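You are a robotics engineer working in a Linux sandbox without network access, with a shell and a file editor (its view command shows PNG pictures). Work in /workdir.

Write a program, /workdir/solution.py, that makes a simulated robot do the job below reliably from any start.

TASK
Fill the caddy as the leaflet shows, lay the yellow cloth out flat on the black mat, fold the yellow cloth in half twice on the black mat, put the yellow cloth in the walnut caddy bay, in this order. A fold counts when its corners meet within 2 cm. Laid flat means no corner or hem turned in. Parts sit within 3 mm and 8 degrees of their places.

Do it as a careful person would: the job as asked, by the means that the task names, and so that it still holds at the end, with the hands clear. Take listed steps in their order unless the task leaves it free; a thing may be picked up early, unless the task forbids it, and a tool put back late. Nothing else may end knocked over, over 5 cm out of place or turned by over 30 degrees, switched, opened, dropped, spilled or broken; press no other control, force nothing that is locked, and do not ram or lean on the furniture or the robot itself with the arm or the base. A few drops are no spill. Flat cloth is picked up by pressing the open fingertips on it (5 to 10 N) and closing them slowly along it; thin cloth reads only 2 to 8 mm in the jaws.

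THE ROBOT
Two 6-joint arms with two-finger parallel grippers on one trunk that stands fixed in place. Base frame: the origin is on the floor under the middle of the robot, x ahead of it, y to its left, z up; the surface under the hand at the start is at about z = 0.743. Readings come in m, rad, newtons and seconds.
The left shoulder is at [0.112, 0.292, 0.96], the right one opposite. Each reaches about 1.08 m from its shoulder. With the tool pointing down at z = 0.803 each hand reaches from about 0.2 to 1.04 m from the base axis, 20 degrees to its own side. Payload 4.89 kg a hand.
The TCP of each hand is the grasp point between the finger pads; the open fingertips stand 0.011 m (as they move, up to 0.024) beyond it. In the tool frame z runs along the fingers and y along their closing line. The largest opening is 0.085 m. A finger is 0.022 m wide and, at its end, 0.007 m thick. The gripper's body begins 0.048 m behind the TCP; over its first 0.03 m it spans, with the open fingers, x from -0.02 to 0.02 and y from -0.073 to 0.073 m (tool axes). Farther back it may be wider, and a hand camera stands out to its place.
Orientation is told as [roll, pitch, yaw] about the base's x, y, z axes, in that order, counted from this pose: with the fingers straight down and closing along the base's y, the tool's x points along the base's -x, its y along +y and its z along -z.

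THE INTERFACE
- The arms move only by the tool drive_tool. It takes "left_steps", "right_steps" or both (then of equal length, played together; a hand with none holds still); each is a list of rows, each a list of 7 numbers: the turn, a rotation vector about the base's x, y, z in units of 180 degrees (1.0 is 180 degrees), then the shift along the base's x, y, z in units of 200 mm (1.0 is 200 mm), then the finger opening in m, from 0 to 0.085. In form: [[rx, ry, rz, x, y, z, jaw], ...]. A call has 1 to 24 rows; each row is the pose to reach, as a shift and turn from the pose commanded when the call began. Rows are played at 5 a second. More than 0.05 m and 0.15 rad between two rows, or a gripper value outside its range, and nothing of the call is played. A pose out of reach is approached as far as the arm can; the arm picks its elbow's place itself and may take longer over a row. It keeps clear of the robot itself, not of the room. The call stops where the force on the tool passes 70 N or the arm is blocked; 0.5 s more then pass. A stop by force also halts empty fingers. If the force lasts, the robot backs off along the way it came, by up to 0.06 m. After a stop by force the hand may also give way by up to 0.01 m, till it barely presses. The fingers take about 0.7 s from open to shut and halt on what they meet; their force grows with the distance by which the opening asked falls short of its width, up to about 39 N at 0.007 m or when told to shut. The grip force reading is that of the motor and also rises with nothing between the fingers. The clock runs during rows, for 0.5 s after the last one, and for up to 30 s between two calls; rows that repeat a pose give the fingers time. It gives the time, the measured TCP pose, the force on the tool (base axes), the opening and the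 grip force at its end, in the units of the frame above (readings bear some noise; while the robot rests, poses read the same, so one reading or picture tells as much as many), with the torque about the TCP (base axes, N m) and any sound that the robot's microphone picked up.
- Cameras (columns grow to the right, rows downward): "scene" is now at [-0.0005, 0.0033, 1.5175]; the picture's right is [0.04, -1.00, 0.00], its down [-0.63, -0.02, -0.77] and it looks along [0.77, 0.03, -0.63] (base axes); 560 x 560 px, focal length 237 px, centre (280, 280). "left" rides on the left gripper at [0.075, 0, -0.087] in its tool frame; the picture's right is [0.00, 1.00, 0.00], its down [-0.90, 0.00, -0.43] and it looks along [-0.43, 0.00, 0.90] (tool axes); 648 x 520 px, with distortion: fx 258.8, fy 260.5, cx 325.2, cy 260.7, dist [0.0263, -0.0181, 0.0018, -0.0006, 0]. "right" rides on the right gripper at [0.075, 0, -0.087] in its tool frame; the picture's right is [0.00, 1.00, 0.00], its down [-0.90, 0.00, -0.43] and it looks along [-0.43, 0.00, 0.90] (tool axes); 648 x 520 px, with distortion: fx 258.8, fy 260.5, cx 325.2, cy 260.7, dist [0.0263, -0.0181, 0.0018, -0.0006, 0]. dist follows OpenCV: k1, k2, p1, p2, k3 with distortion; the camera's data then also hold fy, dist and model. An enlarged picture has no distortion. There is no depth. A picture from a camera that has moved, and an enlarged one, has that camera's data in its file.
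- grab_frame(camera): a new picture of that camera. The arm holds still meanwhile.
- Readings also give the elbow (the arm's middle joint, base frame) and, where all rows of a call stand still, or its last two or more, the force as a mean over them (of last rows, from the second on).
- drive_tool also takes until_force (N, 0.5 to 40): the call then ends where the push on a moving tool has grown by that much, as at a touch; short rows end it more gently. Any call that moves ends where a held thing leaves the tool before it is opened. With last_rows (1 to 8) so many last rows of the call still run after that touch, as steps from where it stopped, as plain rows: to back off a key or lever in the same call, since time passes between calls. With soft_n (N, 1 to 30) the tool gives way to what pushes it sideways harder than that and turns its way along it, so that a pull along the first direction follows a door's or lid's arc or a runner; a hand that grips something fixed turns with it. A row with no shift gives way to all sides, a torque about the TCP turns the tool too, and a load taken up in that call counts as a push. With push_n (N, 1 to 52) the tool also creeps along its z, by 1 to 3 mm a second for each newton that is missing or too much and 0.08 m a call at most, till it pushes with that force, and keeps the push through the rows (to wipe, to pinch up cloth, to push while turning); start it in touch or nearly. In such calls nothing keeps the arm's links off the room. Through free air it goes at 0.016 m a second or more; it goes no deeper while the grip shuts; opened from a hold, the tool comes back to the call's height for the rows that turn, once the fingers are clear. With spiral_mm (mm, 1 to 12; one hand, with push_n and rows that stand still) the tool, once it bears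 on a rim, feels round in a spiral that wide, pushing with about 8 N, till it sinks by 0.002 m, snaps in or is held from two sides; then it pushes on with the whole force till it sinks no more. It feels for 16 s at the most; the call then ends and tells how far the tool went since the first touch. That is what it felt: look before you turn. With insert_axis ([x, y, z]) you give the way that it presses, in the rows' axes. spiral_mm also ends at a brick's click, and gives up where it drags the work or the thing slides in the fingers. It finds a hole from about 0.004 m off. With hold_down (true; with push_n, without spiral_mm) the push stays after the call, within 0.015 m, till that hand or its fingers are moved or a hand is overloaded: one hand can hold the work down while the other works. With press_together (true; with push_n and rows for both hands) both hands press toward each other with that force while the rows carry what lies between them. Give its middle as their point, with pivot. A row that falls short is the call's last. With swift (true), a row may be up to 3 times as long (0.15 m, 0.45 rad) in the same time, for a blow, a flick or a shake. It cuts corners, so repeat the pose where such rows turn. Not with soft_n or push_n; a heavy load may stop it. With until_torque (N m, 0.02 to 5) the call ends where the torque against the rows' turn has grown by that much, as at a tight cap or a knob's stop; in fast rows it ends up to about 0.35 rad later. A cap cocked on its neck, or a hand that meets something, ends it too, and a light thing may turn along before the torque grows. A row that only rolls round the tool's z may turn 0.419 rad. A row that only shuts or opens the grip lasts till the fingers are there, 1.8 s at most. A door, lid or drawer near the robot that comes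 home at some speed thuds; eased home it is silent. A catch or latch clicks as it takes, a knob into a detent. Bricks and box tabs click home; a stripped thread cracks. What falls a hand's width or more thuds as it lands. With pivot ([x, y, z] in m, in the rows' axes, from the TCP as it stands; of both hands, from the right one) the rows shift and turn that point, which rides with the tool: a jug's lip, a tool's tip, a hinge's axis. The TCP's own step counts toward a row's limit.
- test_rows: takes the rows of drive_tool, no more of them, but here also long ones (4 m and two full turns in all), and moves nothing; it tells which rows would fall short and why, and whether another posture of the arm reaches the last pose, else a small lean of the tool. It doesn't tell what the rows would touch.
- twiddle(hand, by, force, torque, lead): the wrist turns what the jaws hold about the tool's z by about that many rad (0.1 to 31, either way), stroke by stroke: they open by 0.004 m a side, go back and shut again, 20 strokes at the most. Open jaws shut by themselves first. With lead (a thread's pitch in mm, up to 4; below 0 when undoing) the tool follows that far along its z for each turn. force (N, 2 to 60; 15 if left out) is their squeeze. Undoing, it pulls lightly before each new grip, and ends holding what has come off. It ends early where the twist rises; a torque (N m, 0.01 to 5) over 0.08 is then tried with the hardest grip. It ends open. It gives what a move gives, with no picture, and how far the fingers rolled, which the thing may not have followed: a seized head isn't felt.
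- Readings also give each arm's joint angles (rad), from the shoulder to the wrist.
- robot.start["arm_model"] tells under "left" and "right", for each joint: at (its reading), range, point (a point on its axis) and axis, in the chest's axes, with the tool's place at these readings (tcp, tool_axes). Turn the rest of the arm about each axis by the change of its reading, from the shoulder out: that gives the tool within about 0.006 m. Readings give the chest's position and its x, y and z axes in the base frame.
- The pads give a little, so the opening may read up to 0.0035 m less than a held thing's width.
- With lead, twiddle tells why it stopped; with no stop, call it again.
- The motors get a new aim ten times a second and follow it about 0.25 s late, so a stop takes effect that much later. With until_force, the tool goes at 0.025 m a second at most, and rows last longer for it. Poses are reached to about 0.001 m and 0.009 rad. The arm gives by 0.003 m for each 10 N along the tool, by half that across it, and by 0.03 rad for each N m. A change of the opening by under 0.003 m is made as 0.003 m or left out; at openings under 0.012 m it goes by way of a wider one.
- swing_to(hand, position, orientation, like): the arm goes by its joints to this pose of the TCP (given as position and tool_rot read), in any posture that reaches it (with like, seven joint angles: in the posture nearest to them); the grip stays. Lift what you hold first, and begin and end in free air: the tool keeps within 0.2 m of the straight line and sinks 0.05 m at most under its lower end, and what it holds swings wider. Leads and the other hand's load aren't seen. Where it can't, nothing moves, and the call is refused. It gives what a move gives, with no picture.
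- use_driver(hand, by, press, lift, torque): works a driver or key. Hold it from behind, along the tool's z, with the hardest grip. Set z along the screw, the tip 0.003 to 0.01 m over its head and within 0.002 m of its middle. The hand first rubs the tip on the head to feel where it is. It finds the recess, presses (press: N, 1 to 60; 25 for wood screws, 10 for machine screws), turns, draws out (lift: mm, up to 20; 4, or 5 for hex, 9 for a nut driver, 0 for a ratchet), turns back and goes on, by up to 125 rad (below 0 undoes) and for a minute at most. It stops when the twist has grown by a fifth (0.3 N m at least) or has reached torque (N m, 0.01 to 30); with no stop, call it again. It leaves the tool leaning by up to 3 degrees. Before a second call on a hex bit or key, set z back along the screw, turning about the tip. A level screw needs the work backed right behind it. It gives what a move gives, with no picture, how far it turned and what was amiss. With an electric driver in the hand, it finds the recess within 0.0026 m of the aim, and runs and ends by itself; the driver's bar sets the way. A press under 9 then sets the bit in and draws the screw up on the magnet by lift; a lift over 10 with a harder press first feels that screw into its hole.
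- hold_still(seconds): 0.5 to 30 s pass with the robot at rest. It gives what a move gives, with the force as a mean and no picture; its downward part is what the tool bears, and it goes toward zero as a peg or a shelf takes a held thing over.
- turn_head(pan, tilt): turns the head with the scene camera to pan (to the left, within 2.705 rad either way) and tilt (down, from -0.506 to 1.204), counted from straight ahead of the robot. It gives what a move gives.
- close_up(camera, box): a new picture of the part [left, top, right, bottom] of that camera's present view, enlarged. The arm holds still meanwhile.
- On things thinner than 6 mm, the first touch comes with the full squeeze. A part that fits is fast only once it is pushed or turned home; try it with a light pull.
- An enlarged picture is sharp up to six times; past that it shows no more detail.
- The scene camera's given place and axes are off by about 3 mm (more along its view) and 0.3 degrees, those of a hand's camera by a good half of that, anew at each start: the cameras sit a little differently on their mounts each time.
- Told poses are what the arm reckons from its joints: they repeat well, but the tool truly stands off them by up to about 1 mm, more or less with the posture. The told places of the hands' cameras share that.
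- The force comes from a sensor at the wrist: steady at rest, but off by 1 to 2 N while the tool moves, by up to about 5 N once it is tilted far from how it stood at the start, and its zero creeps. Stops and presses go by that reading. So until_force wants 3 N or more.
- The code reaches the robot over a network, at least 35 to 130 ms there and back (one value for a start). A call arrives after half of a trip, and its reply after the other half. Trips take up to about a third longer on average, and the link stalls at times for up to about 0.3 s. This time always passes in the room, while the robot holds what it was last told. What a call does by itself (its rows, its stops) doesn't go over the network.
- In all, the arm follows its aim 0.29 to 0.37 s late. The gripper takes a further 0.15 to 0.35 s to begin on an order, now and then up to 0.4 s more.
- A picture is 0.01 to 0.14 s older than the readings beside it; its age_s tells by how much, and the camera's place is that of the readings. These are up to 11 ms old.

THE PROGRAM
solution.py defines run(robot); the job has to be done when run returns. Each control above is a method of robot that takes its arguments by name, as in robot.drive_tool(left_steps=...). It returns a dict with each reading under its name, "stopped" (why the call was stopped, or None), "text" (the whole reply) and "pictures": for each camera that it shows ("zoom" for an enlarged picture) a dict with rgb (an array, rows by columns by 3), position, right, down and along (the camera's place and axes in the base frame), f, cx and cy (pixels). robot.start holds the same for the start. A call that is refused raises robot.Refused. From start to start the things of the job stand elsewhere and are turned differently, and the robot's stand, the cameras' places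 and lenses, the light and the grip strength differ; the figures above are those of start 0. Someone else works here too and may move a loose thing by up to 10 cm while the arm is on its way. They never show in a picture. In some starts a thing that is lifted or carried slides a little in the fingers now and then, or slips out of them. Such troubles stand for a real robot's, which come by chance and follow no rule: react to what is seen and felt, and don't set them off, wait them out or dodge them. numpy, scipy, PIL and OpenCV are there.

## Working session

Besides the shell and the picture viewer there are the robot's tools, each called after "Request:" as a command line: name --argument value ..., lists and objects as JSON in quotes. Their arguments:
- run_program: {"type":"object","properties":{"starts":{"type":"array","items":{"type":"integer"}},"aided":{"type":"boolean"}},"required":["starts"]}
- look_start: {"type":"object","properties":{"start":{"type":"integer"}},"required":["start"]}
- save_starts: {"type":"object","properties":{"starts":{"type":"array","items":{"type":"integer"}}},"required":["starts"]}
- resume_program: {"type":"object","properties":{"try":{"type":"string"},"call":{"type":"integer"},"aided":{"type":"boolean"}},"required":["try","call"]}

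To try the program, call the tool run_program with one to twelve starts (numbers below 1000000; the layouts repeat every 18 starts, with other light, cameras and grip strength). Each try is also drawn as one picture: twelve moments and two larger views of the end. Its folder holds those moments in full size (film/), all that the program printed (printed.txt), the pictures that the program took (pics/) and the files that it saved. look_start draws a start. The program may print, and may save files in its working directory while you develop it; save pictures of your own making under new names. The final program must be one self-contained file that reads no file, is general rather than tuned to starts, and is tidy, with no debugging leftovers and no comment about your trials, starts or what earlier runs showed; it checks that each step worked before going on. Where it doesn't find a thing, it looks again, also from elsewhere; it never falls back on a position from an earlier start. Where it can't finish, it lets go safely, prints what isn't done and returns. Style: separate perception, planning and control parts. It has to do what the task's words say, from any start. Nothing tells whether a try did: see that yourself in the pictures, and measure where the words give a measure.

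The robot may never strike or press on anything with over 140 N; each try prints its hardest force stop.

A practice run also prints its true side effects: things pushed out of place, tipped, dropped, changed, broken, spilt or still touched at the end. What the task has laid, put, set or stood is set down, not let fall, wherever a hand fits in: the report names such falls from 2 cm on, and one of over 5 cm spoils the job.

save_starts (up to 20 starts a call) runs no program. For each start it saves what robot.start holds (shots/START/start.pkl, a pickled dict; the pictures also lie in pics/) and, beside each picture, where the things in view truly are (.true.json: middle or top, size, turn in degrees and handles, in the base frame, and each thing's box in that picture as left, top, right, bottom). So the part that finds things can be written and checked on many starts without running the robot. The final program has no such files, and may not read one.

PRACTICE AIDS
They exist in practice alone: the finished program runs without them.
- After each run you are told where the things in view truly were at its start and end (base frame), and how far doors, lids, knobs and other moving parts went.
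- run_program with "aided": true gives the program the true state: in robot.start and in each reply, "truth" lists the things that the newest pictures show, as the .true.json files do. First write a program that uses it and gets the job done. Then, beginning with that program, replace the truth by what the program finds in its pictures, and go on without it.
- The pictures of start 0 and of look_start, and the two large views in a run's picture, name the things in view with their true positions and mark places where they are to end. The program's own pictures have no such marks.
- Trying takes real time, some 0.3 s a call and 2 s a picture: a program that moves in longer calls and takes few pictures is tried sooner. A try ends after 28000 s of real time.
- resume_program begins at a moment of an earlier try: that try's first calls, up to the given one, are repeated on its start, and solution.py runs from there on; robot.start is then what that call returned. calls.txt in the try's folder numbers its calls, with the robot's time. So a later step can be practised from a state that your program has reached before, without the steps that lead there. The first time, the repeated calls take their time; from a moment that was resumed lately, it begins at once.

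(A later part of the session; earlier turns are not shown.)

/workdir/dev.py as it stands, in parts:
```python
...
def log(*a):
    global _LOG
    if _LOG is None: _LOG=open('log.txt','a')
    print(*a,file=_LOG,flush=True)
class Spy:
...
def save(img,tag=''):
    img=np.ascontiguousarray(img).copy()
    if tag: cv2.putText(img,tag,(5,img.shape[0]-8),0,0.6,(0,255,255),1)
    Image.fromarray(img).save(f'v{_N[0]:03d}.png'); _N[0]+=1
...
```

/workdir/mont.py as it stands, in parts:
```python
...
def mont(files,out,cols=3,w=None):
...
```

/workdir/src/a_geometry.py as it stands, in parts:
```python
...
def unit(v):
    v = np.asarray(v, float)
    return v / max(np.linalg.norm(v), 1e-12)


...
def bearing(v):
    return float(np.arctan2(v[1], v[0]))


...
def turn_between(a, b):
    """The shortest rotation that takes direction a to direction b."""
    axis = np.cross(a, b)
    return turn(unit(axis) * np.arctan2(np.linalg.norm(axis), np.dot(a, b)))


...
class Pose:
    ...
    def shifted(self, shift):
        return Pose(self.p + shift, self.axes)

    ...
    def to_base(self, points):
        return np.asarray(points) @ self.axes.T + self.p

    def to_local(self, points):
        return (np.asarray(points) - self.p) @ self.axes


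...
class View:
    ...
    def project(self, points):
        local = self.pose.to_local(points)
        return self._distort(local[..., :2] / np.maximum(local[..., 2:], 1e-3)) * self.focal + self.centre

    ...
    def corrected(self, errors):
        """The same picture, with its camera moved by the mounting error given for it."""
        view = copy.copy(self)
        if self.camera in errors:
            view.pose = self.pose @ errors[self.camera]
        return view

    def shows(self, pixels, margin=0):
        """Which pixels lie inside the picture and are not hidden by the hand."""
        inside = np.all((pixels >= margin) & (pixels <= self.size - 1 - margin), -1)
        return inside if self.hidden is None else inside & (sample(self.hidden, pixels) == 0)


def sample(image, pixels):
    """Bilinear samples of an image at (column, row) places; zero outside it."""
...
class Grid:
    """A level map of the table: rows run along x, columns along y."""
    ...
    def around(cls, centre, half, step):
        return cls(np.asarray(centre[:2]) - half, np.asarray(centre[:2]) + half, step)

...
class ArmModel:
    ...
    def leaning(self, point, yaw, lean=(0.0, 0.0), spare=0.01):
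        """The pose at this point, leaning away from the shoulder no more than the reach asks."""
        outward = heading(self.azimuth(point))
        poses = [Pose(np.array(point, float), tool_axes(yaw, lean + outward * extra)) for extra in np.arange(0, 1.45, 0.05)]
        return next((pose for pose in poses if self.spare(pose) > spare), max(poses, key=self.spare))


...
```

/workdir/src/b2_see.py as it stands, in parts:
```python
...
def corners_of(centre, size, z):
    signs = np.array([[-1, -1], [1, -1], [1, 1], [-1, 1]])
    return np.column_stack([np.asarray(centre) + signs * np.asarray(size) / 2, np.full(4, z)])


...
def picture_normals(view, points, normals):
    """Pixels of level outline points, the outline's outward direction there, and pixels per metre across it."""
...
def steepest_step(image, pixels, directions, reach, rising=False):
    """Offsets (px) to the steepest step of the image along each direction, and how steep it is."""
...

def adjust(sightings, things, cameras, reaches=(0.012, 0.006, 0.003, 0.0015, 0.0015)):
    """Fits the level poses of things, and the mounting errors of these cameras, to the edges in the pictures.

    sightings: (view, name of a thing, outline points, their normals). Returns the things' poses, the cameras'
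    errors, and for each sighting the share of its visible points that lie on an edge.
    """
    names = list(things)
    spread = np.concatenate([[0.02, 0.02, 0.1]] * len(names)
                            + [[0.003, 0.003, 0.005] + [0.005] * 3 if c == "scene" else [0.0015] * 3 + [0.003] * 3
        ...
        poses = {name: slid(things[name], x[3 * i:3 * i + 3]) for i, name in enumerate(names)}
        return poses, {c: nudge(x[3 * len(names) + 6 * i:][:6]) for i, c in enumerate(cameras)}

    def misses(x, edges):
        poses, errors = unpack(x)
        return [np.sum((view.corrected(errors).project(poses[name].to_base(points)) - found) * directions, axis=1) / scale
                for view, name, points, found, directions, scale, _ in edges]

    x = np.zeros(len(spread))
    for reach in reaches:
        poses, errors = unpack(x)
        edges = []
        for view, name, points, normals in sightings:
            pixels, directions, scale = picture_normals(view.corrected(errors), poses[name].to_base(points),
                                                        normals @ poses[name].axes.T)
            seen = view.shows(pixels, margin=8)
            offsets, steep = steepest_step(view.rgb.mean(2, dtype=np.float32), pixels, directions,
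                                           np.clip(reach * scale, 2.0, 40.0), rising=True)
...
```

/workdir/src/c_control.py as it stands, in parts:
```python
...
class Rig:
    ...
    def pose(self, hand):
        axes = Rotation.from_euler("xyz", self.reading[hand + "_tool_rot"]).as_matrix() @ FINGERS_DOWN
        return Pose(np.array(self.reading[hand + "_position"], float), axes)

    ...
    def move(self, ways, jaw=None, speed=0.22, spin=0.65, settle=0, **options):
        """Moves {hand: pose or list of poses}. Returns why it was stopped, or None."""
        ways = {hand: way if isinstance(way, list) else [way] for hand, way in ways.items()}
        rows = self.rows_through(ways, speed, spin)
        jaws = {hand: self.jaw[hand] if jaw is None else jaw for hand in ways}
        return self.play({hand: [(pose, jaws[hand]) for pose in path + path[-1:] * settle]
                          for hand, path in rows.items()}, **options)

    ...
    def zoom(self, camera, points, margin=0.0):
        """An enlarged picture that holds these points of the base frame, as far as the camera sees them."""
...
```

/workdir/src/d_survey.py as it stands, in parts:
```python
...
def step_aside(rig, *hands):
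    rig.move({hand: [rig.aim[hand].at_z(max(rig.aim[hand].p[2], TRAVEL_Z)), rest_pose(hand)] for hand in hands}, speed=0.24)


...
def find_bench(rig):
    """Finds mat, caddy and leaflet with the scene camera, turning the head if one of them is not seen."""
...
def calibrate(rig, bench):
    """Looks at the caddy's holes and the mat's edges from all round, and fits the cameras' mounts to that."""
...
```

```bash
cd /workdir && cat cl1.py tab.py colstat.py vn.sh mont.py && python tab.py 0 | head -40; ls runs shots/0 shots/0/pics
```

```text
from dev import *
ZM=0.743
class CX:
    def __init__(s,robot):
        s.spy=Spy(robot); s.g=Rig(s.spy)
        if 'black mat' not in s.spy.things: s.g.look('scene')
        s.m=np.array(s.spy.things['black mat']['top'])
        for h in HANDS:
            if s.g.reading[h+'_grasp_force']>10: s.g.jaw[h]=0
    def C(s): return np.array(s.spy.things['yellow cloth']['own_corners'])
    def cl(s): return s.spy.things['yellow cloth']
    def P(s,h,p,yaw=0,lean=(0,0)): return s.g.arm[h].leaning(np.array(p,float),yaw,np.array(lean,float))
    def park(s,*hs):
        s.g.move({h:s.P(h,[s.m[0]-0.1,s.m[1]+0.4*OUTWARD[h],1.0]) for h in hs or HANDS},speed=0.24)
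    def top(s,tag=''):
        gr=Grid.around(s.m,0.28,0.001); v=s.g.zoom('scene',gr.points(ZM)[::559,::559].reshape(-1,3))
        o=gr.rectify(v,v.rgb,ZM)[::-1,::-1].copy(); C=s.C()
        for k,c in enumerate(C):
            c=v.on_plane(v.project(c),ZM); q=tuple(int(x) for x in 559-gr.to_pixels(c)); cv2.circle(o,q,3,(255,0,0),-1); cv2.putText(o,str(k),q,0,0.7,(0,255,255),2)
        save(o,f"{tag} {s.cl()['lies_open']}"); log(tag,C.tolist(),s.cl()['lies_open'],s.cl()['top_z']); pickle.dump((v,s.cl()),open(f'top{_n()}.pkl','wb'))
        return C
    def side(s,c,half=0.22,tag=''):
        v=s.g.zoom('scene',np.array(c)+half*np.array([[0,1,1],[0,-1,-1],[0,1,-1],[0,-1,1]])); o=v.rgb.copy()
        for k,c in enumerate(s.C()):
            q=tuple(int(x) for x in v.project(c)); cv2.circle(o,q,3,(255,0,0),-1); cv2.putText(o,str(k),q,0,0.7,(0,255,255),2)
        save(o,tag); log(tag,s.C().tolist())
    def near_yaw(s,h,close_dir):
        y=bearing(close_dir)-np.pi/2
        return wrap(y,np.pi)
    def pinch(s,tg,w=0.04,N=7,z=ZM):
        """tg: hand->(xy,yaw,lean)"""
        g=s.g; T={}
        for h,t in tg.items():
            q=s.P(h,at_height(t[0],z+0.03),t[1],t[2] if len(t)>2 else (0,0))
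            T[h]=Pose(at_height(t[0],z)-q.axes[:,2]*fingertip_reach(w),q.axes)
        g.move({h:[q.raised(0.1),q.raised(0.015)] for h,q in T.items()},jaw=w)
        for h,q in T.items():
            g.move({h:q.raised(-0.012)},speed=0.025,until_force=4)
            a=g.aim[h]
            g.play({h:[(a,w)]*2+[(a,x) for x in np.linspace(w,0,7)[1:]]+[(a,0)]*2},push_n=N)
    def release(s,*hs,w=0.04):
        s.g.set_jaws(hs,w,3); s.g.move({h:s.g.aim[h].raised(0.1) for h in hs})
    def stretch(s,upto=0.12):
        g=s.g; d=unit(g.aim[LEFT].p-g.aim[RIGHT].p)
        r=g.move({h:g.aim[h].shifted(d*OUTWARD[h]*upto/2) for h in HANDS},speed=0.05,until_force=3)
        L=dist(g.pose(LEFT).p,g.pose(RIGHT).p); log('stretch',L,r); return L
import dev
def _n(): return dev._N[0]
def pair(x,c,ang,L,z,yaws,lean=(0,0)):
    """hands either side of c; ang: bearing from right to left hand; yaws relative to ang"""
    return {h:x.P(h,at_height(np.array(c[:2])+heading(ang)*OUTWARD[h]*L/2,z),ang+yaws[h],lean) for h in HANDS}
def seq(W): return {h:[w[h] for w in W] for h in HANDS}
def hold_edge(x,a,b,inside,w=0.04,inn=0.004,side=0.014):
    g=x.g; a,b=np.array(a[:2]),np.array(b[:2])
    if a[1]<b[1]: a,b=b,a
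    e=unit(a-b); n=across(e); n*=np.sign(n@(inside[:2]-a)); ang=bearing(e)
    yaws={LEFT:-np.pi,RIGHT:0.0}
    pa=a-e*side+n*(w/2+inn); pb=b+e*side+n*(w/2+inn)
    x.pinch({LEFT:(pa,ang+yaws[LEFT]),RIGHT:(pb,ang+yaws[RIGHT])},w=w)
    c=(pa+pb)/2; L=dist(pa,pb)-0.005
    W=[pair(x,c+n*0.03,ang,L,0.88,yaws)]+[pair(x,c+(x.m[:2]-c)*t,ang+(np.pi/2-ang)*t,L,0.95+0.13*t,yaws) for t in (0.25,0.5,0.75,1)]
    g.move(seq(W),speed=0.2)
    L=x.stretch(0.08)-0.006
    return L,yaws
def lay(x,L,yaws,end=-0.14,tilt=0.6,z=0.775,w=0.04):
    g=x.g; m=x.m[:2]
    W=[pair(x,m+[dx,0],np.pi/2,L,zz,yaws,(t,0)) for dx,zz,t in((0.17,1.07,0.3),(0.15,1.03,0.3),(0.0,0.86,0.4),(end+0.05,0.79,tilt),(end,z,tilt))]
    g.move(seq(W),speed=0.15)
    g.set_jaws(HANDS,w,3)
    g.move({h:[g.aim[h].shifted(np.array([-0.04,0,0.02])),g.aim[h].shifted(np.array([-0.05,0,0.12]))] for h in HANDS})
import json,pickle,numpy as np
for s in range(18):
    T={}
    seen=set()
    L=[]
    for c in ['scene','left','right']:
        for t in json.load(open(f'shots/{s}/pics/000_{c}.true.json'))['things']:
            k=(t['name'],tuple(t.get('centre',t.get('top'))))
            if k not in seen: seen.add(k); L.append(t)
    d=pickle.load(open(f'shots/{s}/start.pkl','rb'))
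    print('==',s,d['left_position'],d['right_position'],d['head pan, tilt'],d['chest position'], d['pictures']['scene']['f'],d['pictures']['left']['f'],d['pictures']['right']['f'])
    for t in sorted(L,key=lambda t:t['name']):
        print('   ',t['name'],t.get('centre',t.get('top')),t.get('size'),t.get('yaw'),t.get('foot_top_z',''),t.get('lies_open',''),t.get('top_z',''))
from dev import *
def things(s):
    L={}
    for c in ['scene','left','right']:
        for t in json.load(open(f'/workdir/shots/{s}/pics/000_{c}.true.json'))['things']:
            L[(t['name'],tuple(t.get('centre',t.get('top'))))]=t
    return list(L.values())
if __name__=='__main__':
  for s in range(18):
    d=pickle.load(open(f'shots/{s}/start.pkl','rb')); T={t['name']:t for t in things(s)}
    m=np.array(T['black mat']['top'])
    for c in ('scene','left','right'):
        v=View(d['pictures'][c])
        def col(p,r=0.015,ry=None):
            P=Grid(np.array(p[:2])-[r,ry or r],np.array(p[:2])+[r,ry or r],0.003).points(p[2]).reshape(-1,3); u=v.project(P)
            if not v.holds(u).all() or (c!='scene' and u[:,1].max()>300): return np.full(3,np.nan)
            return np.median(sample(v.rgb,u),0)
        tb=col(m+[-0.21,0.1,0],0.01,0.1); 
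        f=lambda x:np.round(np.log(x/tb)[[0,2]]-np.log(x/tb)[1],2).tolist()+[round(float(x[1]/tb[1]),2)]
        if s%2 or c=='scene': print(s,c,tb,'mat',f(col(m+[-0.12,0.1,0],0.04)),'cloth',f(col(np.array(T['yellow cloth']['centre'])+[0,0,0.015],0.03)),'bay',f(col(m+[-0.06,-0.32,0.003],0.04)), 'holder',f(col(np.array(T['pen holder']['centre'])+[0,0,0.012],0.012)) if 'pen holder' in T else '')
#!/bin/bash
# vn.sh cols width [runprefix] : v*.png of all starts of the newest (or given) run
p=${3:-$(ls -d /workdir/runs/*/ | tail -1 | sed 's/.*runs\/\([0-9]*\)_.*/\1/')}
python3 /workdir/mont.py /workdir/pics/m.png $1 $2 $(for d in $(ls -dv /workdir/runs/${p}_*/); do ls $d/${4:-v*}.png; done)
import sys
from PIL import Image, ImageDraw
import os
def mont(files,out,cols=3,w=None):
    ims=[Image.open(f).convert('RGB') if isinstance(f,str) else Image.fromarray(f) for f in files]
    if w: ims=[i.resize((w,int(i.height*w/i.width)),Image.LANCZOS) for i in ims]
    W=max(i.width for i in ims);H=max(i.height for i in ims)
    rows=(len(ims)+cols-1)//cols
    M=Image.new('RGB',(W*cols,H*rows))
    d=ImageDraw.Draw(M)
    for k,i in enumerate(ims):
        M.paste(i,(k%cols*W,k//cols*H))
        d.text((k%cols*W+3,k//cols*H+3),os.path.basename(files[k]) if isinstance(files[k],str) else str(k),fill=(255,0,255))
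    M.save(out)
if __name__=='__main__':
    mont(sys.argv[4:],sys.argv[1],int(sys.argv[2]),int(sys.argv[3]) or None)
== 0 [0.5031, 0.4567, 1.0362] [0.5596, -0.015, 1.0288] [0.038, 0.684] [-0.0001, -0.0001, 0.9599] 236.7 258.8 258.8
    black mat [0.662, 0.015, 0.743] [0.37, 0.37] -90.0   
    cork block [0.894, 0.285, 0.763] [0.05, 0.022, 0.046] 140.0 [0.74, 0.786]  
    filler stick [0.839, 0.501, 0.766] [0.013, 0.013, 0.052] -176.0 [0.74, 0.792]  
    filler stick [0.669, 0.337, 0.766] [0.013, 0.013, 0.052] -126.0 [0.74, 0.792]  
    filler stick [0.958, 0.379, 0.766] [0.013, 0.013, 0.052] -73.0 [0.74, 0.792]  
    pen holder [0.747, 0.435, 0.752] [0.044, 0.17, 0.024] -90.0 [0.74, 0.764]  
    table oil bottle [0.774, 0.377, 0.784] [0.034, 0.034, 0.088] -178.0 [0.74, 0.828]  
    touch up pen [0.813, 0.435, 0.792] [0.014, 0.014, 0.088] -90.0 [0.748, 0.836]  
    walnut caddy [0.657, -0.305, 0.757] [0.22, 0.324, 0.034] -90.0 [0.74, 0.774]  
    walnut caddy bay [0.601, -0.305, 0.746] [0.204, 0.196] -90.0   
    wax applicator [0.879, 0.463, 0.765] [0.035, 0.035, 0.05] 92.0 [0.74, 0.79]  
    wax tin [0.736, 0.256, 0.758] [0.046, 0.046, 0.036] 47.0 [0.74, 0.776]  
    wood soap bottle [0.806, 0.225, 0.78] [0.028, 0.028, 0.08] -103.0 [0.74, 0.82]  
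    yellow cloth [0.576, 0.372, 0.762] None None  0.2 0.804
== 1 [0.5614, 0.3603, 1.0105] [0.5366, -0.1642, 1.0901] [0.038, 0.78] [-0.0, -0.0001, 0.9602] 242.7 258.8 258.8
    black mat [0.762, -0.035, 0.743] [0.37, 0.37] -90.0   
    cork block [0.747, 0.344, 0.763] [0.05, 0.022, 0.046] 76.0 [0.74, 0.786]  
    filler stick [0.817, 0.198, 0.766] [0.013, 0.013, 0.052] 110.0 [0.74, 0.792]  
    filler stick [1.004, 0.315, 0.766] [0.013, 0.013, 0.052] 0.0 [0.74, 0.792]  
    filler stick [0.744, 0.227, 0.766] [0.013, 0.013, 0.052] 28.0 [0.74, 0.792]  
    pen holder [0.869, 0.402, 0.752] [0.044, 0.17, 0.024] -85.0 [0.74, 0.764]  
    table oil bottle [0.819, 0.268, 0.784] [0.034, 0.034, 0.088] -45.0 [0.74, 0.828]  
    touch up pen [0.935, 0.407, 0.792] [0.014, 0.014, 0.088] -85.0 [0.748, 0.836]  
    walnut caddy bay [0.701, -0.355, 0.746] [0.204, 0.196] -90.0   
    wax applicator [0.782, 0.489, 0.765] [0.035, 0.035, 0.05] -156.0 [0.74, 0.79]  
    wax tin [0.902, 0.302, 0.758] [0.046, 0.046, 0.036] 49.0 [0.74, 0.776]  
    wood soap bottle [0.987, 0.199, 0.78] [0.028, 0.028, 0.08] -168.0 [0.74, 0.82]  
    yellow cloth [0.646, 0.303, 0.762] None None  0.2 0.797
== 2 [0.5607, 0.4657, 1.0643] [0.5992, -0.0982, 0.9981] [0.119, 0.654] [-0.0003, 0.0001, 0.96] 242.1 258.8 258.8
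    black mat [0.712, 0.015, 0.743] [0.37, 0.37] -90.0   
    cork block [0.758, 0.248, 0.763] [0.05, 0.022, 0.046] -162.0 [0.74, 0.786]  
    filler stick [0.941, 0.3, 0.766] [0.013, 0.013, 0.052] -3.0 [0.74, 0.792]  
    filler stick [0.666, 0.214, 0.766] [0.013, 0.013, 0.052] 40.0 [0.74, 0.792]  
    filler stick [0.682, 0.325, 0.766] [0.013, 0.013, 0.052] 131.0 [0.74, 0.792]  
    pen holder [0.795, 0.44, 0.752] [0.044, 0.17, 0.024] -92.0 [0.74, 0.764]  
    table oil bottle [0.676, 0.273, 0.784] [0.034, 0.034, 0.088] 155.0 [0.74, 0.828]  
    touch up pen [0.861, 0.437, 0.792] [0.014, 0.014, 0.088] -92.0 [0.748, 0.836]  
    walnut caddy [0.707, -0.305, 0.757] [0.22, 0.324, 0.034] -90.0 [0.74, 0.774]  
    walnut caddy bay [0.651, -0.305, 0.746] [0.204, 0.196] -90.0   
runs:
002_start1
003_start0
004_start0
005_start0
006_start0
006_start12
006_start3
006_start5
007_start0
007_start12
007_start3
007_start5
007_start7
008_start5
009_start5
010_start4
010_start7
010_start8
010_start9

shots/0:
pics
start.pkl

shots/0/pics:
000_left.json
000_left.png
000_left.true.json
000_right.json
000_right.png
000_right.true.json
000_scene.json
000_scene.png
000_scene.true.jsonTraceback (most recent call last):
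  File "/workdir/tab.py", line 13, in <module>
    print('   ',t['name'],t.get('centre',t.get('top')),t.get('size'),t.get('yaw'),t.get('foot_top_z',''),t.get('lies_open',''),t.get('top_z',''))
    ~~~~~^^^^^^^^^^^^^^^^^^^^^^^^^^^^^^^^^^^^^^^^^^^^^^^^^^^^^^^^^^^^^^^^^^^^^^^^^^^^^^^^^^^^^^^^^^^^^^^^^^^^^^^^^^^^^^^^^^^^^^^^^^^^^^^^^^^^^^^^
BrokenPipeError: [Errno 32] Broken pipe
```

View /workdir/start0/pics/000_scene.png

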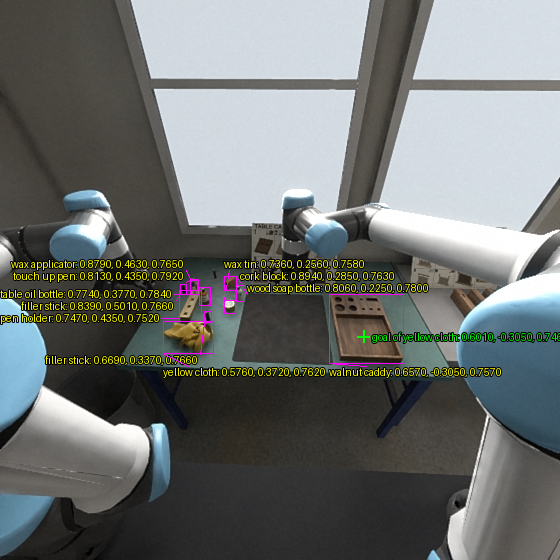

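```bash
cd /workdir && python - <<'E'
import re
s=open('src/b2_see.py').read()
s=s.replace('''def adjust(sightings, things, cameras, reaches=(0.012, 0.006, 0.003, 0.0015, 0.0015)):''','''def best_slide(outlines, reach=0.03, step=0.0015):
    """The level shift that lays these (view, points, outward normals) outlines best on dark-to-light edges."""
    shifts = Grid.around((0, 0), reach, step).points(0.0).reshape(-1, 1, 3)
    score = 0.0
    for view, points, normals in outlines:
        logs = np.log(cv2.GaussianBlur(view.rgb.mean(2, dtype=np.float32), (0, 0), 1.0) + 8.0)
        inner, outer = (view.project(points + shifts + side * step * normals) for side in (-1, 1))
        rise = np.clip(sample(logs, outer) - sample(logs, inner), -0.3, 0.3)
        score = score + np.mean(rise * view.shows(inner, 2) * view.shows(outer, 2), axis=1)
    return shifts[np.argmax(score), 0]


def adjust(sightings, things, cameras, reaches=(0.005, 0.003, 0.0015, 0.0015)):''')
s=s.replace('''    x = np.zeros(len(spread))
    for reach in reaches:''','''    def outlines(chosen):
        return [(view, things[name].to_base(points), normals @ things[name].axes.T)
                for view, name, points, normals in sightings if chosen(view.camera, name)]

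    things = {name: things[name].shifted(best_slide(outlines(lambda c, n: c in HANDS and n == name))) for name in names}
    x = np.zeros(len(spread))
    scene = outlines(lambda c, n: c == "scene")
    first = 3 * len(names) + 6 * cameras.index("scene")
    x[first + 3:first + 6] = turn_to_fit(scene, best_slide(scene)) / spread[first + 3:first + 6]
    for reach in reaches:''')
s=s.replace('''def adjust(sightings''','''def turn_to_fit(outlines, shift):
    """The turn of a camera, in its own axes, after which it shows the outlines where it now shows them shifted."""
    view, points, _ = outlines[0]
    middle = points.mean(0)
    swing = turn_between(unit(view.pose.to_local(middle + shift)), unit(view.pose.to_local(middle)))
    return Rotation.from_matrix(swing).as_rotvec()


def adjust(sightings''')
open('src/b2_see.py','w').write(s)
E
cat > t_cal.py <<'E'
from dev import *
import colstat
for s in (4,7,8,9):
    S,b=pickle.load(open(f'runs/010_start{s}/sight.pkl','rb'))
    t=time.time(); poses,err,sh=adjust(S,{'mat':b.mat,'caddy':b.caddy},['scene','left','right'])
    T={t['name']:t for t in colstat.things(s)}
    print(s,round(time.time()-t,1),np.round(sh,2),(poses['mat'].p-T['black mat']['top'])[:2]*1000,(poses['caddy'].p-T['black mat']['top']-[-0.005,-0.32,0])[:2]*1000,[np.degrees(bearing(p.axes[:,0])).round(2) for p in poses.values()])
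    for c,e in err.items(): print('  ',c,e.p*1000,Rotation.from_matrix(e.axes).as_rotvec(degrees=True))
E
python t_cal.py; ls runs/002_start1/pics/*.png | head -50; ls pics
```

```text
4 3.3 [1.   1.   1.   1.   1.   1.   0.99 1.   1.   1.   1.   1.   1.   1.  ] [-0.2384  0.4234] [-0.07    0.5255] [np.float64(0.02), np.float64(-0.02)]
   scene [-3.8438 -0.5035 -0.1197] [-0.2312  0.1899  0.2616]
   left [ 1.4552  0.4837 -3.1676] [0.0616 0.2186 0.0596]
   right [1.1013 0.1453 0.1533] [ 0.0392 -0.0664  0.1121]
7 4.2 [0.77 0.96 0.83 0.84 0.8  0.88 0.   0.99 1.   0.99 1.   0.99 1.   1.  ] [-0.9617  0.5236] [ 0.0657 -1.4929] [np.float64(0.03), np.float64(-0.07)]
   scene [ 1.05    0.8615 -7.4708] [-0.4579  0.0417  0.1616]
   left [-0.682  -0.1887 -1.7207] [ 0.038  -0.0861 -0.0166]
   right [-1.0333 -1.1374 -1.0979] [ 0.0361  0.2046 -0.0155]
8 2.5 [1.   1.   1.   1.   0.98 1.   1.   1.   0.98 1.   1.   1.   1.   1.  ] [-0.2546 -0.9175] [ 0.5469 -1.3918] [np.float64(0.05), np.float64(0.06)]
   scene [2.6971 1.661  2.869 ] [-0.1269  0.1617  0.0948]
   left [ 0.1572 -1.0042  1.0658] [ 0.0832 -0.1003 -0.1467]
   right [-2.5975  1.0002 -0.5349] [ 0.1759  0.4178 -0.1578]
9 3.5 [1.   1.   0.96 0.94 0.93 0.99 0.71 1.   0.98 1.   1.   1.   0.98 1.  ] [-0.3246  0.8415] [-0.4676 -0.3841] [np.float64(-0.18), np.float64(-0.09)]
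   scene [-2.7784  1.2114 -6.889 ] [-0.424  -0.262  -0.1038]
   left [ 0.7639 -1.5318 -1.8601] [ 0.1023 -0.0339  0.2158]
   right [ 0.9179 -0.1626  0.3254] [ 0.0525 -0.0816  0.1984]
runs/002_start1/pics/000_left.png
runs/002_start1/pics/000_right.png
runs/002_start1/pics/000_scene.png
m.png
```

```bash
cd /workdir && cat > t_cal2.py <<'E'
from dev import *
from mont import mont
S,b=pickle.load(open(f'runs/010_start7/sight.pkl','rb'))
poses,err,sh=adjust(S,{'mat':b.mat,'caddy':b.caddy},['scene','left','right'])
ims=[]
for k in (0,2,6,9):
    v,n,p,_=S[k]; o=v.rgb.copy()
    for q in v.corrected(err).project(poses[n].to_base(p)): cv2.circle(o,tuple(int(x) for x in np.clip(q,-99,999)),1,(255,0,0),-1)
    ims.append(o)
mont(ims,'pics/m.png',2,520)
E
python t_cal2.py
```

```text
(no output)
```

View /workdir/pics/m.png

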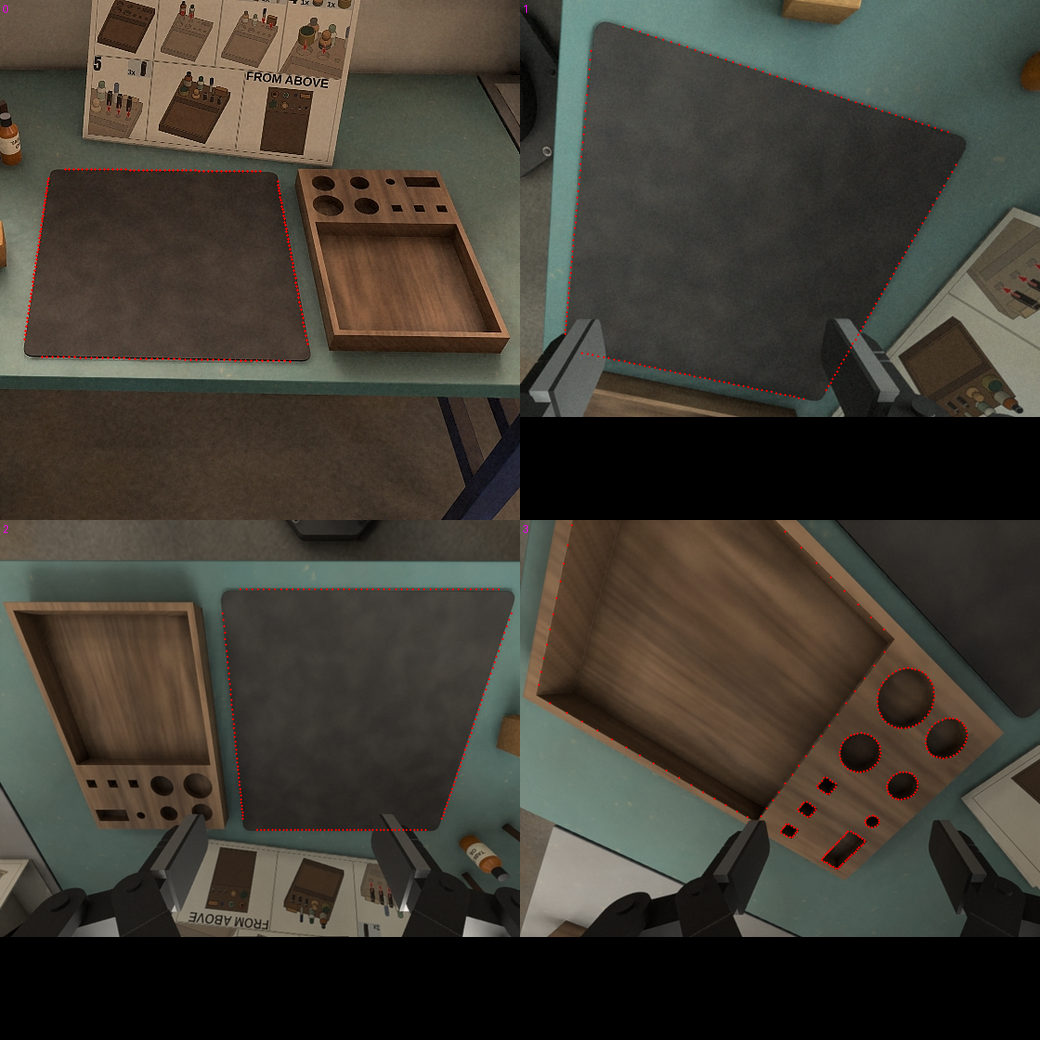

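```bash
cd /workdir && python tab.py | grep -E "black mat" | awk '{print $3,$4,$5,$6,$7}' | tr '\n' ';'; cat > t_cal2.py <<'E'
from dev import *
for s in (4,7,8,9):
  S,b=pickle.load(open(f'runs/010_start{s}/sight.pkl','rb'))
  poses,err,sh=adjust(S,{'mat':b.mat,'caddy':b.caddy},['scene','left','right'])
  print(s)
  for k in range(7):
    v,n,p,nr=S[k]; v=v.corrected(err)
    px,d,sc=picture_normals(v,poses[n].to_base(p),nr@poses[n].axes.T)
    off,st=steepest_step(v.rgb.mean(2,dtype=np.float32),px,d,np.clip(0.004*sc,2,40),True)
    ok=v.shows(px,8)&(st>1)
    print('  ',v.camera,[round(float(np.median((off/sc*1000)[ok&(nr@q>0.9)])),2) if (ok&(nr@q>0.9)).any() else None for q in ([1,0,0],[-1,0,0],[0,1,0],[0,-1,0])])
E
python t_cal2.py
```

```text
[0.662, 0.015, 0.743] [0.37, 0.37];[0.762, -0.035, 0.743] [0.37, 0.37];[0.712, 0.015, 0.743] [0.37, 0.37];[0.662, 0.015, 0.743] [0.37, 0.37];[0.762, 0.065, 0.743] [0.37, 0.37];[0.662, -0.035, 0.743] [0.37, 0.37];[0.712, -0.035, 0.743] [0.37, 0.37];[0.712, -0.035, 0.743] [0.37, 0.37];[0.512, -0.035, 0.743] [0.37, 0.37];[0.812, 0.015, 0.743] [0.37, 0.37];[0.812, 0.015, 0.743] [0.37, 0.37];[0.762, 0.015, 0.743] [0.37, 0.37];[0.712, -0.035, 0.743] [0.37, 0.37];[0.662, 0.065, 0.743] [0.37, 0.37];[0.712, -0.035, 0.743] [0.37, 0.37];[0.712, -0.035, 0.743] [0.37, 0.37];[0.662, 0.065, 0.743] [0.37, 0.37];[0.512, -0.035, 0.743] [0.37, 0.37];4
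   scene [-0.02, -0.01, 0.01, -0.07]
   left [0.31, -0.07, 0.0, -0.02]
   left [-0.15, -0.03, -0.08, 0.16]
   left [-0.04, 0.03, -0.09, -0.11]
   left [0.42, -0.04, -0.02, -0.02]
   left [-0.05, 0.09, -0.11, None]
   right [0.15, 0.49, 0.05, -0.04]
7
   scene [0.09, -0.07, -0.01, 1.39]
   left [-0.01, 0.36, -0.19, -0.28]
   left [0.23, 1.76, 0.15, 0.05]
   left [-0.07, 2.53, -0.08, -0.14]
   left [0.03, 2.57, -0.08, -0.18]
   left [0.15, 2.22, 0.08, None]
   right [1.32, 1.51, -1.95, 1.91]
8
   scene [-0.05, -0.04, 0.03, 0.05]
   left [-0.03, 0.04, -0.06, 0.14]
   left [-0.14, -0.2, 0.18, 0.14]
   left [-0.08, 0.02, -0.03, 0.14]
   left [-0.5, 0.3, -0.06, -0.16]
   left [0.06, -0.13, 0.24, None]
   right [0.25, -0.03, -0.02, 0.05]
9
   scene [-0.0, -0.1, 0.05, 0.7]
   left [0.22, -0.18, 0.11, -0.27]
   left [-0.19, 0.3, -0.23, -0.07]
   left [0.35, 0.46, -0.19, -0.24]
   left [0.24, 2.46, 0.14, -0.08]
   left [0.05, 0.19, 0.12, None]
   right [0.28, 1.49, -0.22, 1.05]
```

```bash
cd /workdir && cat > t_rng.py <<'E'
from dev import *
import colstat
R={}
for s in range(18):
    T=colstat.things(s); m=np.array([t for t in T if t['name']=='black mat'][0]['top'])
    for t in T:
        R.setdefault(t['name'],[]).append(np.r_[np.array(t.get('centre',t.get('top')))-m*[1,1,0],t.get('centre',t.get('top'))[:2]])
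for k,v in R.items(): v=np.array(v); print(k,len(v),v.min(0),v.max(0))
print(json.dumps([t for t in colstat.things(6) if 'stick' in t['name'] or 'holder' in t['name']]))
E
python t_rng.py
cat > solution.py <<'E'
import sys,os
sys.path.insert(0,'/workdir')
from dev import *
def run(robot):
    spy=Spy(robot); rig=Rig(spy)
    step_aside(rig,*HANDS)
    b=find_bench(rig); log(b)
    sh=calibrate(rig,b); log(np.round(sh,2))
    step_aside(rig,RIGHT)
    V=[]
    area=b.mat.to_base(corners_of((0.07,0.4),(0.6,0.46),TABLE_Z))
    V.append(rig.zoom('scene',area))
    for (x,y,z,yaw,lean) in ((-0.1,0.4,1.05,0,(0,0)),(0.1,0.42,1.08,0,(0,0)),(0.05,0.18,1.0,np.pi/2,(0,0.1)),(0.05,0.6,1.0,-np.pi/2,(0,-0.1)),(-0.2,0.3,0.95,0.2,(0.3,0.05)),(-0.2,0.55,0.95,-0.3,(0.3,-0.1))):
        P=rig.arm[LEFT].leaning(b.mat.to_base([x,y,z]),yaw,np.array(lean))
        rig.move({LEFT:P},settle=2)
        V.append(rig.zoom(LEFT,area))
    pickle.dump((V,b,spy.things,rig.errors),open('views.pkl','wb'))
    for v in V: save(v.rgb)
    # close views of each part
    Z=[]
    if spy.start.get('truth') and abs(b.mat.p[0]-0.66)<0.02:
      for pose in (((-0.2,0.3,0.88),0.2,(0.8,0.1)),((0.05,0.1,0.88),np.pi/2,(0,0.8))):
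        rig.move({LEFT:rig.arm[LEFT].leaning(b.mat.to_base(pose[0]),pose[1],np.array(pose[2]))},settle=2)
        T=rig.robot.grab_frame(camera='left')['truth']
        for t in T:
            if 'centre' in t and t.get('size') and 'caddy' not in t['name']:
                Z.append((t,rig.zoom(LEFT,corners_of(t['centre'][:2],(0.05,0.05),0.74).tolist()+corners_of(t['centre'][:2],(0.05,0.05),0.84).tolist())))
      pickle.dump(Z,open('parts.pkl','wb'))
E
```

```text
table oil bottle 18 [-0.036  0.228  0.784  0.582  0.193] [0.215 0.521 0.784 0.969 0.586]
wood soap bottle 18 [-0.049  0.21   0.78   0.733  0.195] [0.352 0.505 0.78  1.064 0.57 ]
touch up pen 18 [0.117 0.388 0.792 0.651 0.354] [0.244 0.498 0.792 1.017 0.485]
cork block 18 [-0.015  0.233  0.763  0.62   0.202] [0.29  0.55  0.763 1.065 0.546]
wax tin 18 [-0.025  0.203  0.758  0.637  0.197] [0.339 0.55  0.758 0.936 0.567]
wax applicator 18 [-0.122  0.212  0.765  0.59   0.227] [0.332 0.537 0.765 1.094 0.602]
filler stick 53 [-0.133  0.199  0.746  0.455  0.19 ] [0.335 0.539 0.766 1.047 0.554]
yellow cloth 18 [-0.139  0.319  0.759  0.385  0.294] [-0.063  0.425  0.766  0.699  0.49 ]
black mat 18 [ 0.     0.     0.743  0.512 -0.035] [0.    0.    0.743 0.812 0.065]
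walnut caddy bay 18 [-0.061 -0.32   0.746  0.451 -0.355] [-0.061 -0.32   0.746  0.751 -0.255]
pen holder 15 [0.058 0.376 0.752 0.585 0.341] [0.139 0.465 0.752 0.951 0.485]
walnut caddy 13 [-0.005 -0.32   0.757  0.507 -0.355] [-0.005 -0.32   0.757  0.757 -0.255]
leaflet 4 [ 0.312 -0.095  0.873  0.828 -0.127] [ 0.322 -0.074  0.873  1.024 -0.08 ]
[{"name": "filler stick", "centre": [0.844, 0.464, 0.746], "size": [0.013, 0.013, 0.052], "yaw": 6.0, "tilt": 90, "foot_top_z": [0.74, 0.753], "box": [588, 339, 618, 352]}, {"name": "filler stick", "centre": [0.814, 0.255, 0.766], "size": [0.013, 0.013, 0.052], "yaw": 158.0, "tilt": 0, "foot_top_z": [0.74, 0.792], "box": [491, 328, 519, 355]}, {"name": "filler stick", "centre": [0.957, 0.209, 0.766], "size": [0.013, 0.013, 0.052], "yaw": -39.0, "tilt": 0, "foot_top_z": [0.74, 0.792]}]
```

Request:
run_program --starts '[0,1,6,9]' --aided true

```text
start 0: the program ran to its end; ended at 67 s after 60 calls; force stops 0; side effects: none; picture: runs/011_start0/film.png
truly, at the start (base frame, m): table oil bottle middle [0.774, 0.377, 0.784], turned -178.0 degrees; wood soap bottle middle [0.806, 0.225, 0.78], turned -103.0 degrees; touch up pen middle [0.813, 0.435, 0.792], turned -90.0 degrees; cork block middle [0.894, 0.285, 0.763], turned 140.0 degrees; wax tin middle [0.736, 0.256, 0.758], turned 47.0 degrees; wax applicator middle [0.879, 0.463, 0.765], turned 92.0 degrees; filler stick middle [0.839, 0.501, 0.766], turned -176.0 degrees; filler stick middle [0.669, 0.337, 0.766], turned -126.0 degrees; filler stick middle [0.958, 0.379, 0.766], turned -73.0 degrees; yellow cloth middle [0.576, 0.372, 0.762], its own corners [[0.529, 0.411, 0.741], [0.563, 0.317, 0.741], [0.535, 0.358, 0.789], [0.609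, 0.491, 0.741]], 20% lying open; black mat top [0.662, 0.015, 0.743], turned -90.0 degrees; walnut caddy bay top [0.601, -0.305, 0.746], turned -90.0 degrees; pen holder middle [0.747, 0.435, 0.752], turned -90.0 degrees; walnut caddy middle [0.657, -0.305, 0.757], turned -90.0 degrees
truly, at the end (base frame, m): table oil bottle middle [0.774, 0.377, 0.784], turned -178.0 degrees; wood soap bottle middle [0.806, 0.225, 0.78], turned -103.0 degrees; touch up pen middle [0.813, 0.435, 0.792], turned -90.0 degrees; cork block middle [0.894, 0.285, 0.763], turned 140.0 degrees; wax tin middle [0.736, 0.256, 0.758], turned 47.0 degrees; wax applicator middle [0.879, 0.463, 0.765], turned 92.0 degrees; filler stick middle [0.839, 0.501, 0.766], turned -176.0 degrees; filler stick middle [0.669, 0.337, 0.766], turned -126.0 degrees; filler stick middle [0.958, 0.379, 0.766], turned -73.0 degrees; yellow cloth middle [0.576, 0.372, 0.762], its own corners [[0.529, 0.411, 0.741], [0.563, 0.317, 0.741], [0.535, 0.358, 0.789], [0.609, 0.491, 0.741]], 20% lying open; black mat top [0.662, 0.015, 0.743], turned -90.0 degrees; walnut caddy bay top [0.601, -0.305, 0.746], turned -90.0 degrees; leaflet middle [1.008, -0.028, 0.873], turned -91.0 degrees; pen holder middle [0.747, 0.435, 0.752], turned -90.0 degrees; walnut caddy middle [0.657, -0.305, 0.757], turned -90.0 degrees

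start 1: the program ran to its end; ended at 54 s after 35 calls; force stops 0; side effects: none; picture: runs/011_start1/film.png
truly, at the start (base frame, m): table oil bottle middle [0.819, 0.268, 0.784], turned -45.0 degrees; wood soap bottle middle [0.987, 0.199, 0.78], turned -168.0 degrees; touch up pen middle [0.935, 0.407, 0.792], turned -85.0 degrees; cork block middle [0.747, 0.344, 0.763], turned 76.0 degrees; wax tin middle [0.902, 0.302, 0.758], turned 49.0 degrees; wax applicator middle [0.782, 0.489, 0.765], turned -156.0 degrees; filler stick middle [0.817, 0.198, 0.766], turned 110.0 degrees; filler stick middle [1.004, 0.315, 0.766], turned 0.0 degrees; filler stick middle [0.744, 0.227, 0.766], turned 28.0 degrees; yellow cloth middle [0.646, 0.303, 0.762], its own corners [[0.596, 0.306, 0.744], [0.647, 0.218, 0.741], [0.595, 0.262, 0.743], [0.666, 0.419, 0.741]], 20% lying open; black mat top [0.762, -0.035, 0.743], turned -90.0 degrees; walnut caddy bay top [0.701, -0.355, 0.746], turned -90.0 degrees; pen holder middle [0.869, 0.402, 0.752], turned -85.0 degrees
truly, at the end (base frame, m): table oil bottle middle [0.819, 0.268, 0.784], turned -45.0 degrees; wood soap bottle middle [0.987, 0.199, 0.78], turned -168.0 degrees; touch up pen middle [0.935, 0.407, 0.792], turned -85.0 degrees; cork block middle [0.747, 0.344, 0.763], turned 76.0 degrees; wax tin middle [0.902, 0.302, 0.758], turned 49.0 degrees; wax applicator middle [0.782, 0.489, 0.765], turned -156.0 degrees; filler stick middle [0.817, 0.198, 0.766], turned 110.0 degrees; filler stick middle [1.004, 0.315, 0.766], turned 0.0 degrees; filler stick middle [0.744, 0.227, 0.766], turned 28.0 degrees; yellow cloth middle [0.646, 0.303, 0.762], its own corners [[0.596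, 0.306, 0.744], [0.647, 0.218, 0.741], [0.595, 0.262, 0.743], [0.666, 0.419, 0.741]], 20% lying open; black mat top [0.762, -0.035, 0.743], turned -90.0 degrees; walnut caddy bay top [0.701, -0.355, 0.746], turned -90.0 degrees; pen holder middle [0.869, 0.402, 0.752], turned -85.0 degrees

start 6: the program ran to its end; ended at 56 s after 35 calls; force stops 0; side effects: none; picture: runs/011_start6/film.png
truly, at the start (base frame, m): table oil bottle middle [0.791, 0.485, 0.784], turned 80.0 degrees; wood soap bottle middle [0.807, 0.309, 0.78], turned -165.0 degrees; touch up pen middle [0.956, 0.398, 0.792], turned -90.0 degrees; cork block middle [1.002, 0.328, 0.763], turned 175.0 degrees; wax tin middle [0.697, 0.238, 0.758], turned -19.0 degrees; wax applicator middle [0.649, 0.487, 0.765], turned -101.0 degrees; filler stick middle [0.844, 0.464, 0.746], turned 6.0 degrees; filler stick middle [0.814, 0.255, 0.766], turned 158.0 degrees; filler stick middle [0.957, 0.209, 0.766], turned -39.0 degrees; yellow cloth middle [0.591, 0.372, 0.76], its own corners [[0.557, 0.365, 0.741], [0.623, 0.286, 0.741], [0.545, 0.329, 0.758], [0.639, 0.479, 0.766]], 20% lying open; black mat top [0.712, -0.035, 0.743], turned -90.0 degrees; walnut caddy bay top [0.651, -0.355, 0.746], turned -90.0 degrees
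truly, at the end (base frame, m): table oil bottle middle [0.791, 0.485, 0.784], turned 80.0 degrees; wood soap bottle middle [0.807, 0.309, 0.78], turned -165.0 degrees; touch up pen middle [0.956, 0.398, 0.792], turned -90.0 degrees; cork block middle [1.002, 0.328, 0.763], turned 175.0 degrees; wax tin middle [0.697, 0.238, 0.758], turned -19.0 degrees; wax applicator middle [0.649, 0.487, 0.765], turned -101.0 degrees; filler stick middle [0.844, 0.464, 0.746], turned 6.0 degrees; filler stick middle [0.814, 0.255, 0.766], turned 158.0 degrees; filler stick middle [0.957, 0.209, 0.766], turned -39.0 degrees; yellow cloth middle [0.591, 0.372, 0.76], its own corners [[0.557, 0.365, 0.741], [0.623, 0.286, 0.741], [0.545, 0.329, 0.758], [0.639, 0.479, 0.766]], 20% lying open; black mat top [0.712, -0.035, 0.743], turned -90.0 degrees; walnut caddy bay top [0.651, -0.355, 0.746], turned -90.0 degrees; walnut caddy middle [0.707, -0.355, 0.757], turned -90.0 degrees; pen holder middle [0.89, 0.398, 0.752], turned -90.0 degrees

start 9: the program ran to its end; ended at 56 s after 35 calls; force stops 0; side effects: none; picture: runs/011_start9/film.png
truly, at the start (base frame, m): table oil bottle middle [0.969, 0.293, 0.784], turned 84.0 degrees; wood soap bottle middle [0.787, 0.509, 0.78], turned 154.0 degrees; touch up pen middle [1.017, 0.445, 0.792], turned -85.0 degrees; cork block middle [1.065, 0.285, 0.763], turned 70.0 degrees; wax tin middle [0.834, 0.245, 0.758], turned -10.0 degrees; wax applicator middle [0.86, 0.351, 0.765], turned 169.0 degrees; filler stick middle [0.902, 0.287, 0.766], turned -119.0 degrees; filler stick middle [0.772, 0.278, 0.766], turned -164.0 degrees; yellow cloth middle [0.683, 0.343, 0.76], its own corners [[0.629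, 0.346, 0.741], [0.673, 0.242, 0.741], [0.626, 0.295, 0.759], [0.711, 0.46, 0.741]], 22% lying open; black mat top [0.812, 0.015, 0.743], turned -90.0 degrees; walnut caddy bay top [0.751, -0.305, 0.746], turned -90.0 degrees; pen holder middle [0.951, 0.439, 0.752], turned -85.0 degrees
truly, at the end (base frame, m): table oil bottle middle [0.969, 0.293, 0.784], turned 84.0 degrees; wood soap bottle middle [0.787, 0.509, 0.78], turned 154.0 degrees; touch up pen middle [1.017, 0.445, 0.792], turned -85.0 degrees; cork block middle [1.065, 0.285, 0.763], turned 70.0 degrees; wax tin middle [0.834, 0.245, 0.758], turned -10.0 degrees; wax applicator middle [0.86, 0.351, 0.765], turned 169.0 degrees; filler stick middle [0.916, 0.251, 0.766], turned -59.0 degrees; filler stick middle [0.902, 0.287, 0.766], turned -119.0 degrees; filler stick middle [0.772, 0.278, 0.766], turned -164.0 degrees; yellow cloth middle [0.683, 0.343, 0.76], its own corners [[0.629, 0.346, 0.741], [0.673, 0.242, 0.741], [0.626, 0.295, 0.759], [0.711, 0.46, 0.741]], 22% lying open; black mat top [0.812, 0.015, 0.743], turned -90.0 degrees; walnut caddy bay top [0.751, -0.305, 0.746], turned -90.0 degrees; pen holder middle [0.951, 0.439, 0.752], turned -85.0 degrees
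```

```bash
cd /workdir && ./vn.sh 4 390 011 'v00[0-6]' && python mont.py pics/m.png 4 390 runs/011_start9/v00*.png runs/011_start6/v00[0-4].png && cat > t_p.py <<'E'
from dev import *
from mont import mont
Z=pickle.load(open('runs/011_start0/parts.pkl','rb'))
print([t['name'] for t,v in Z])
mont([v.rgb for t,v in Z if 'holder' not in t['name']][:18],'pics/m2.png',6,260)
E
python t_p.py
```

```text
['table oil bottle', 'wood soap bottle', 'touch up pen', 'cork block', 'wax tin', 'wax applicator', 'filler stick', 'filler stick', 'filler stick', 'pen holder', 'table oil bottle', 'wood soap bottle', 'touch up pen', 'cork block', 'wax tin', 'wax applicator', 'filler stick', 'filler stick', 'filler stick', 'leaflet', 'pen holder']
```

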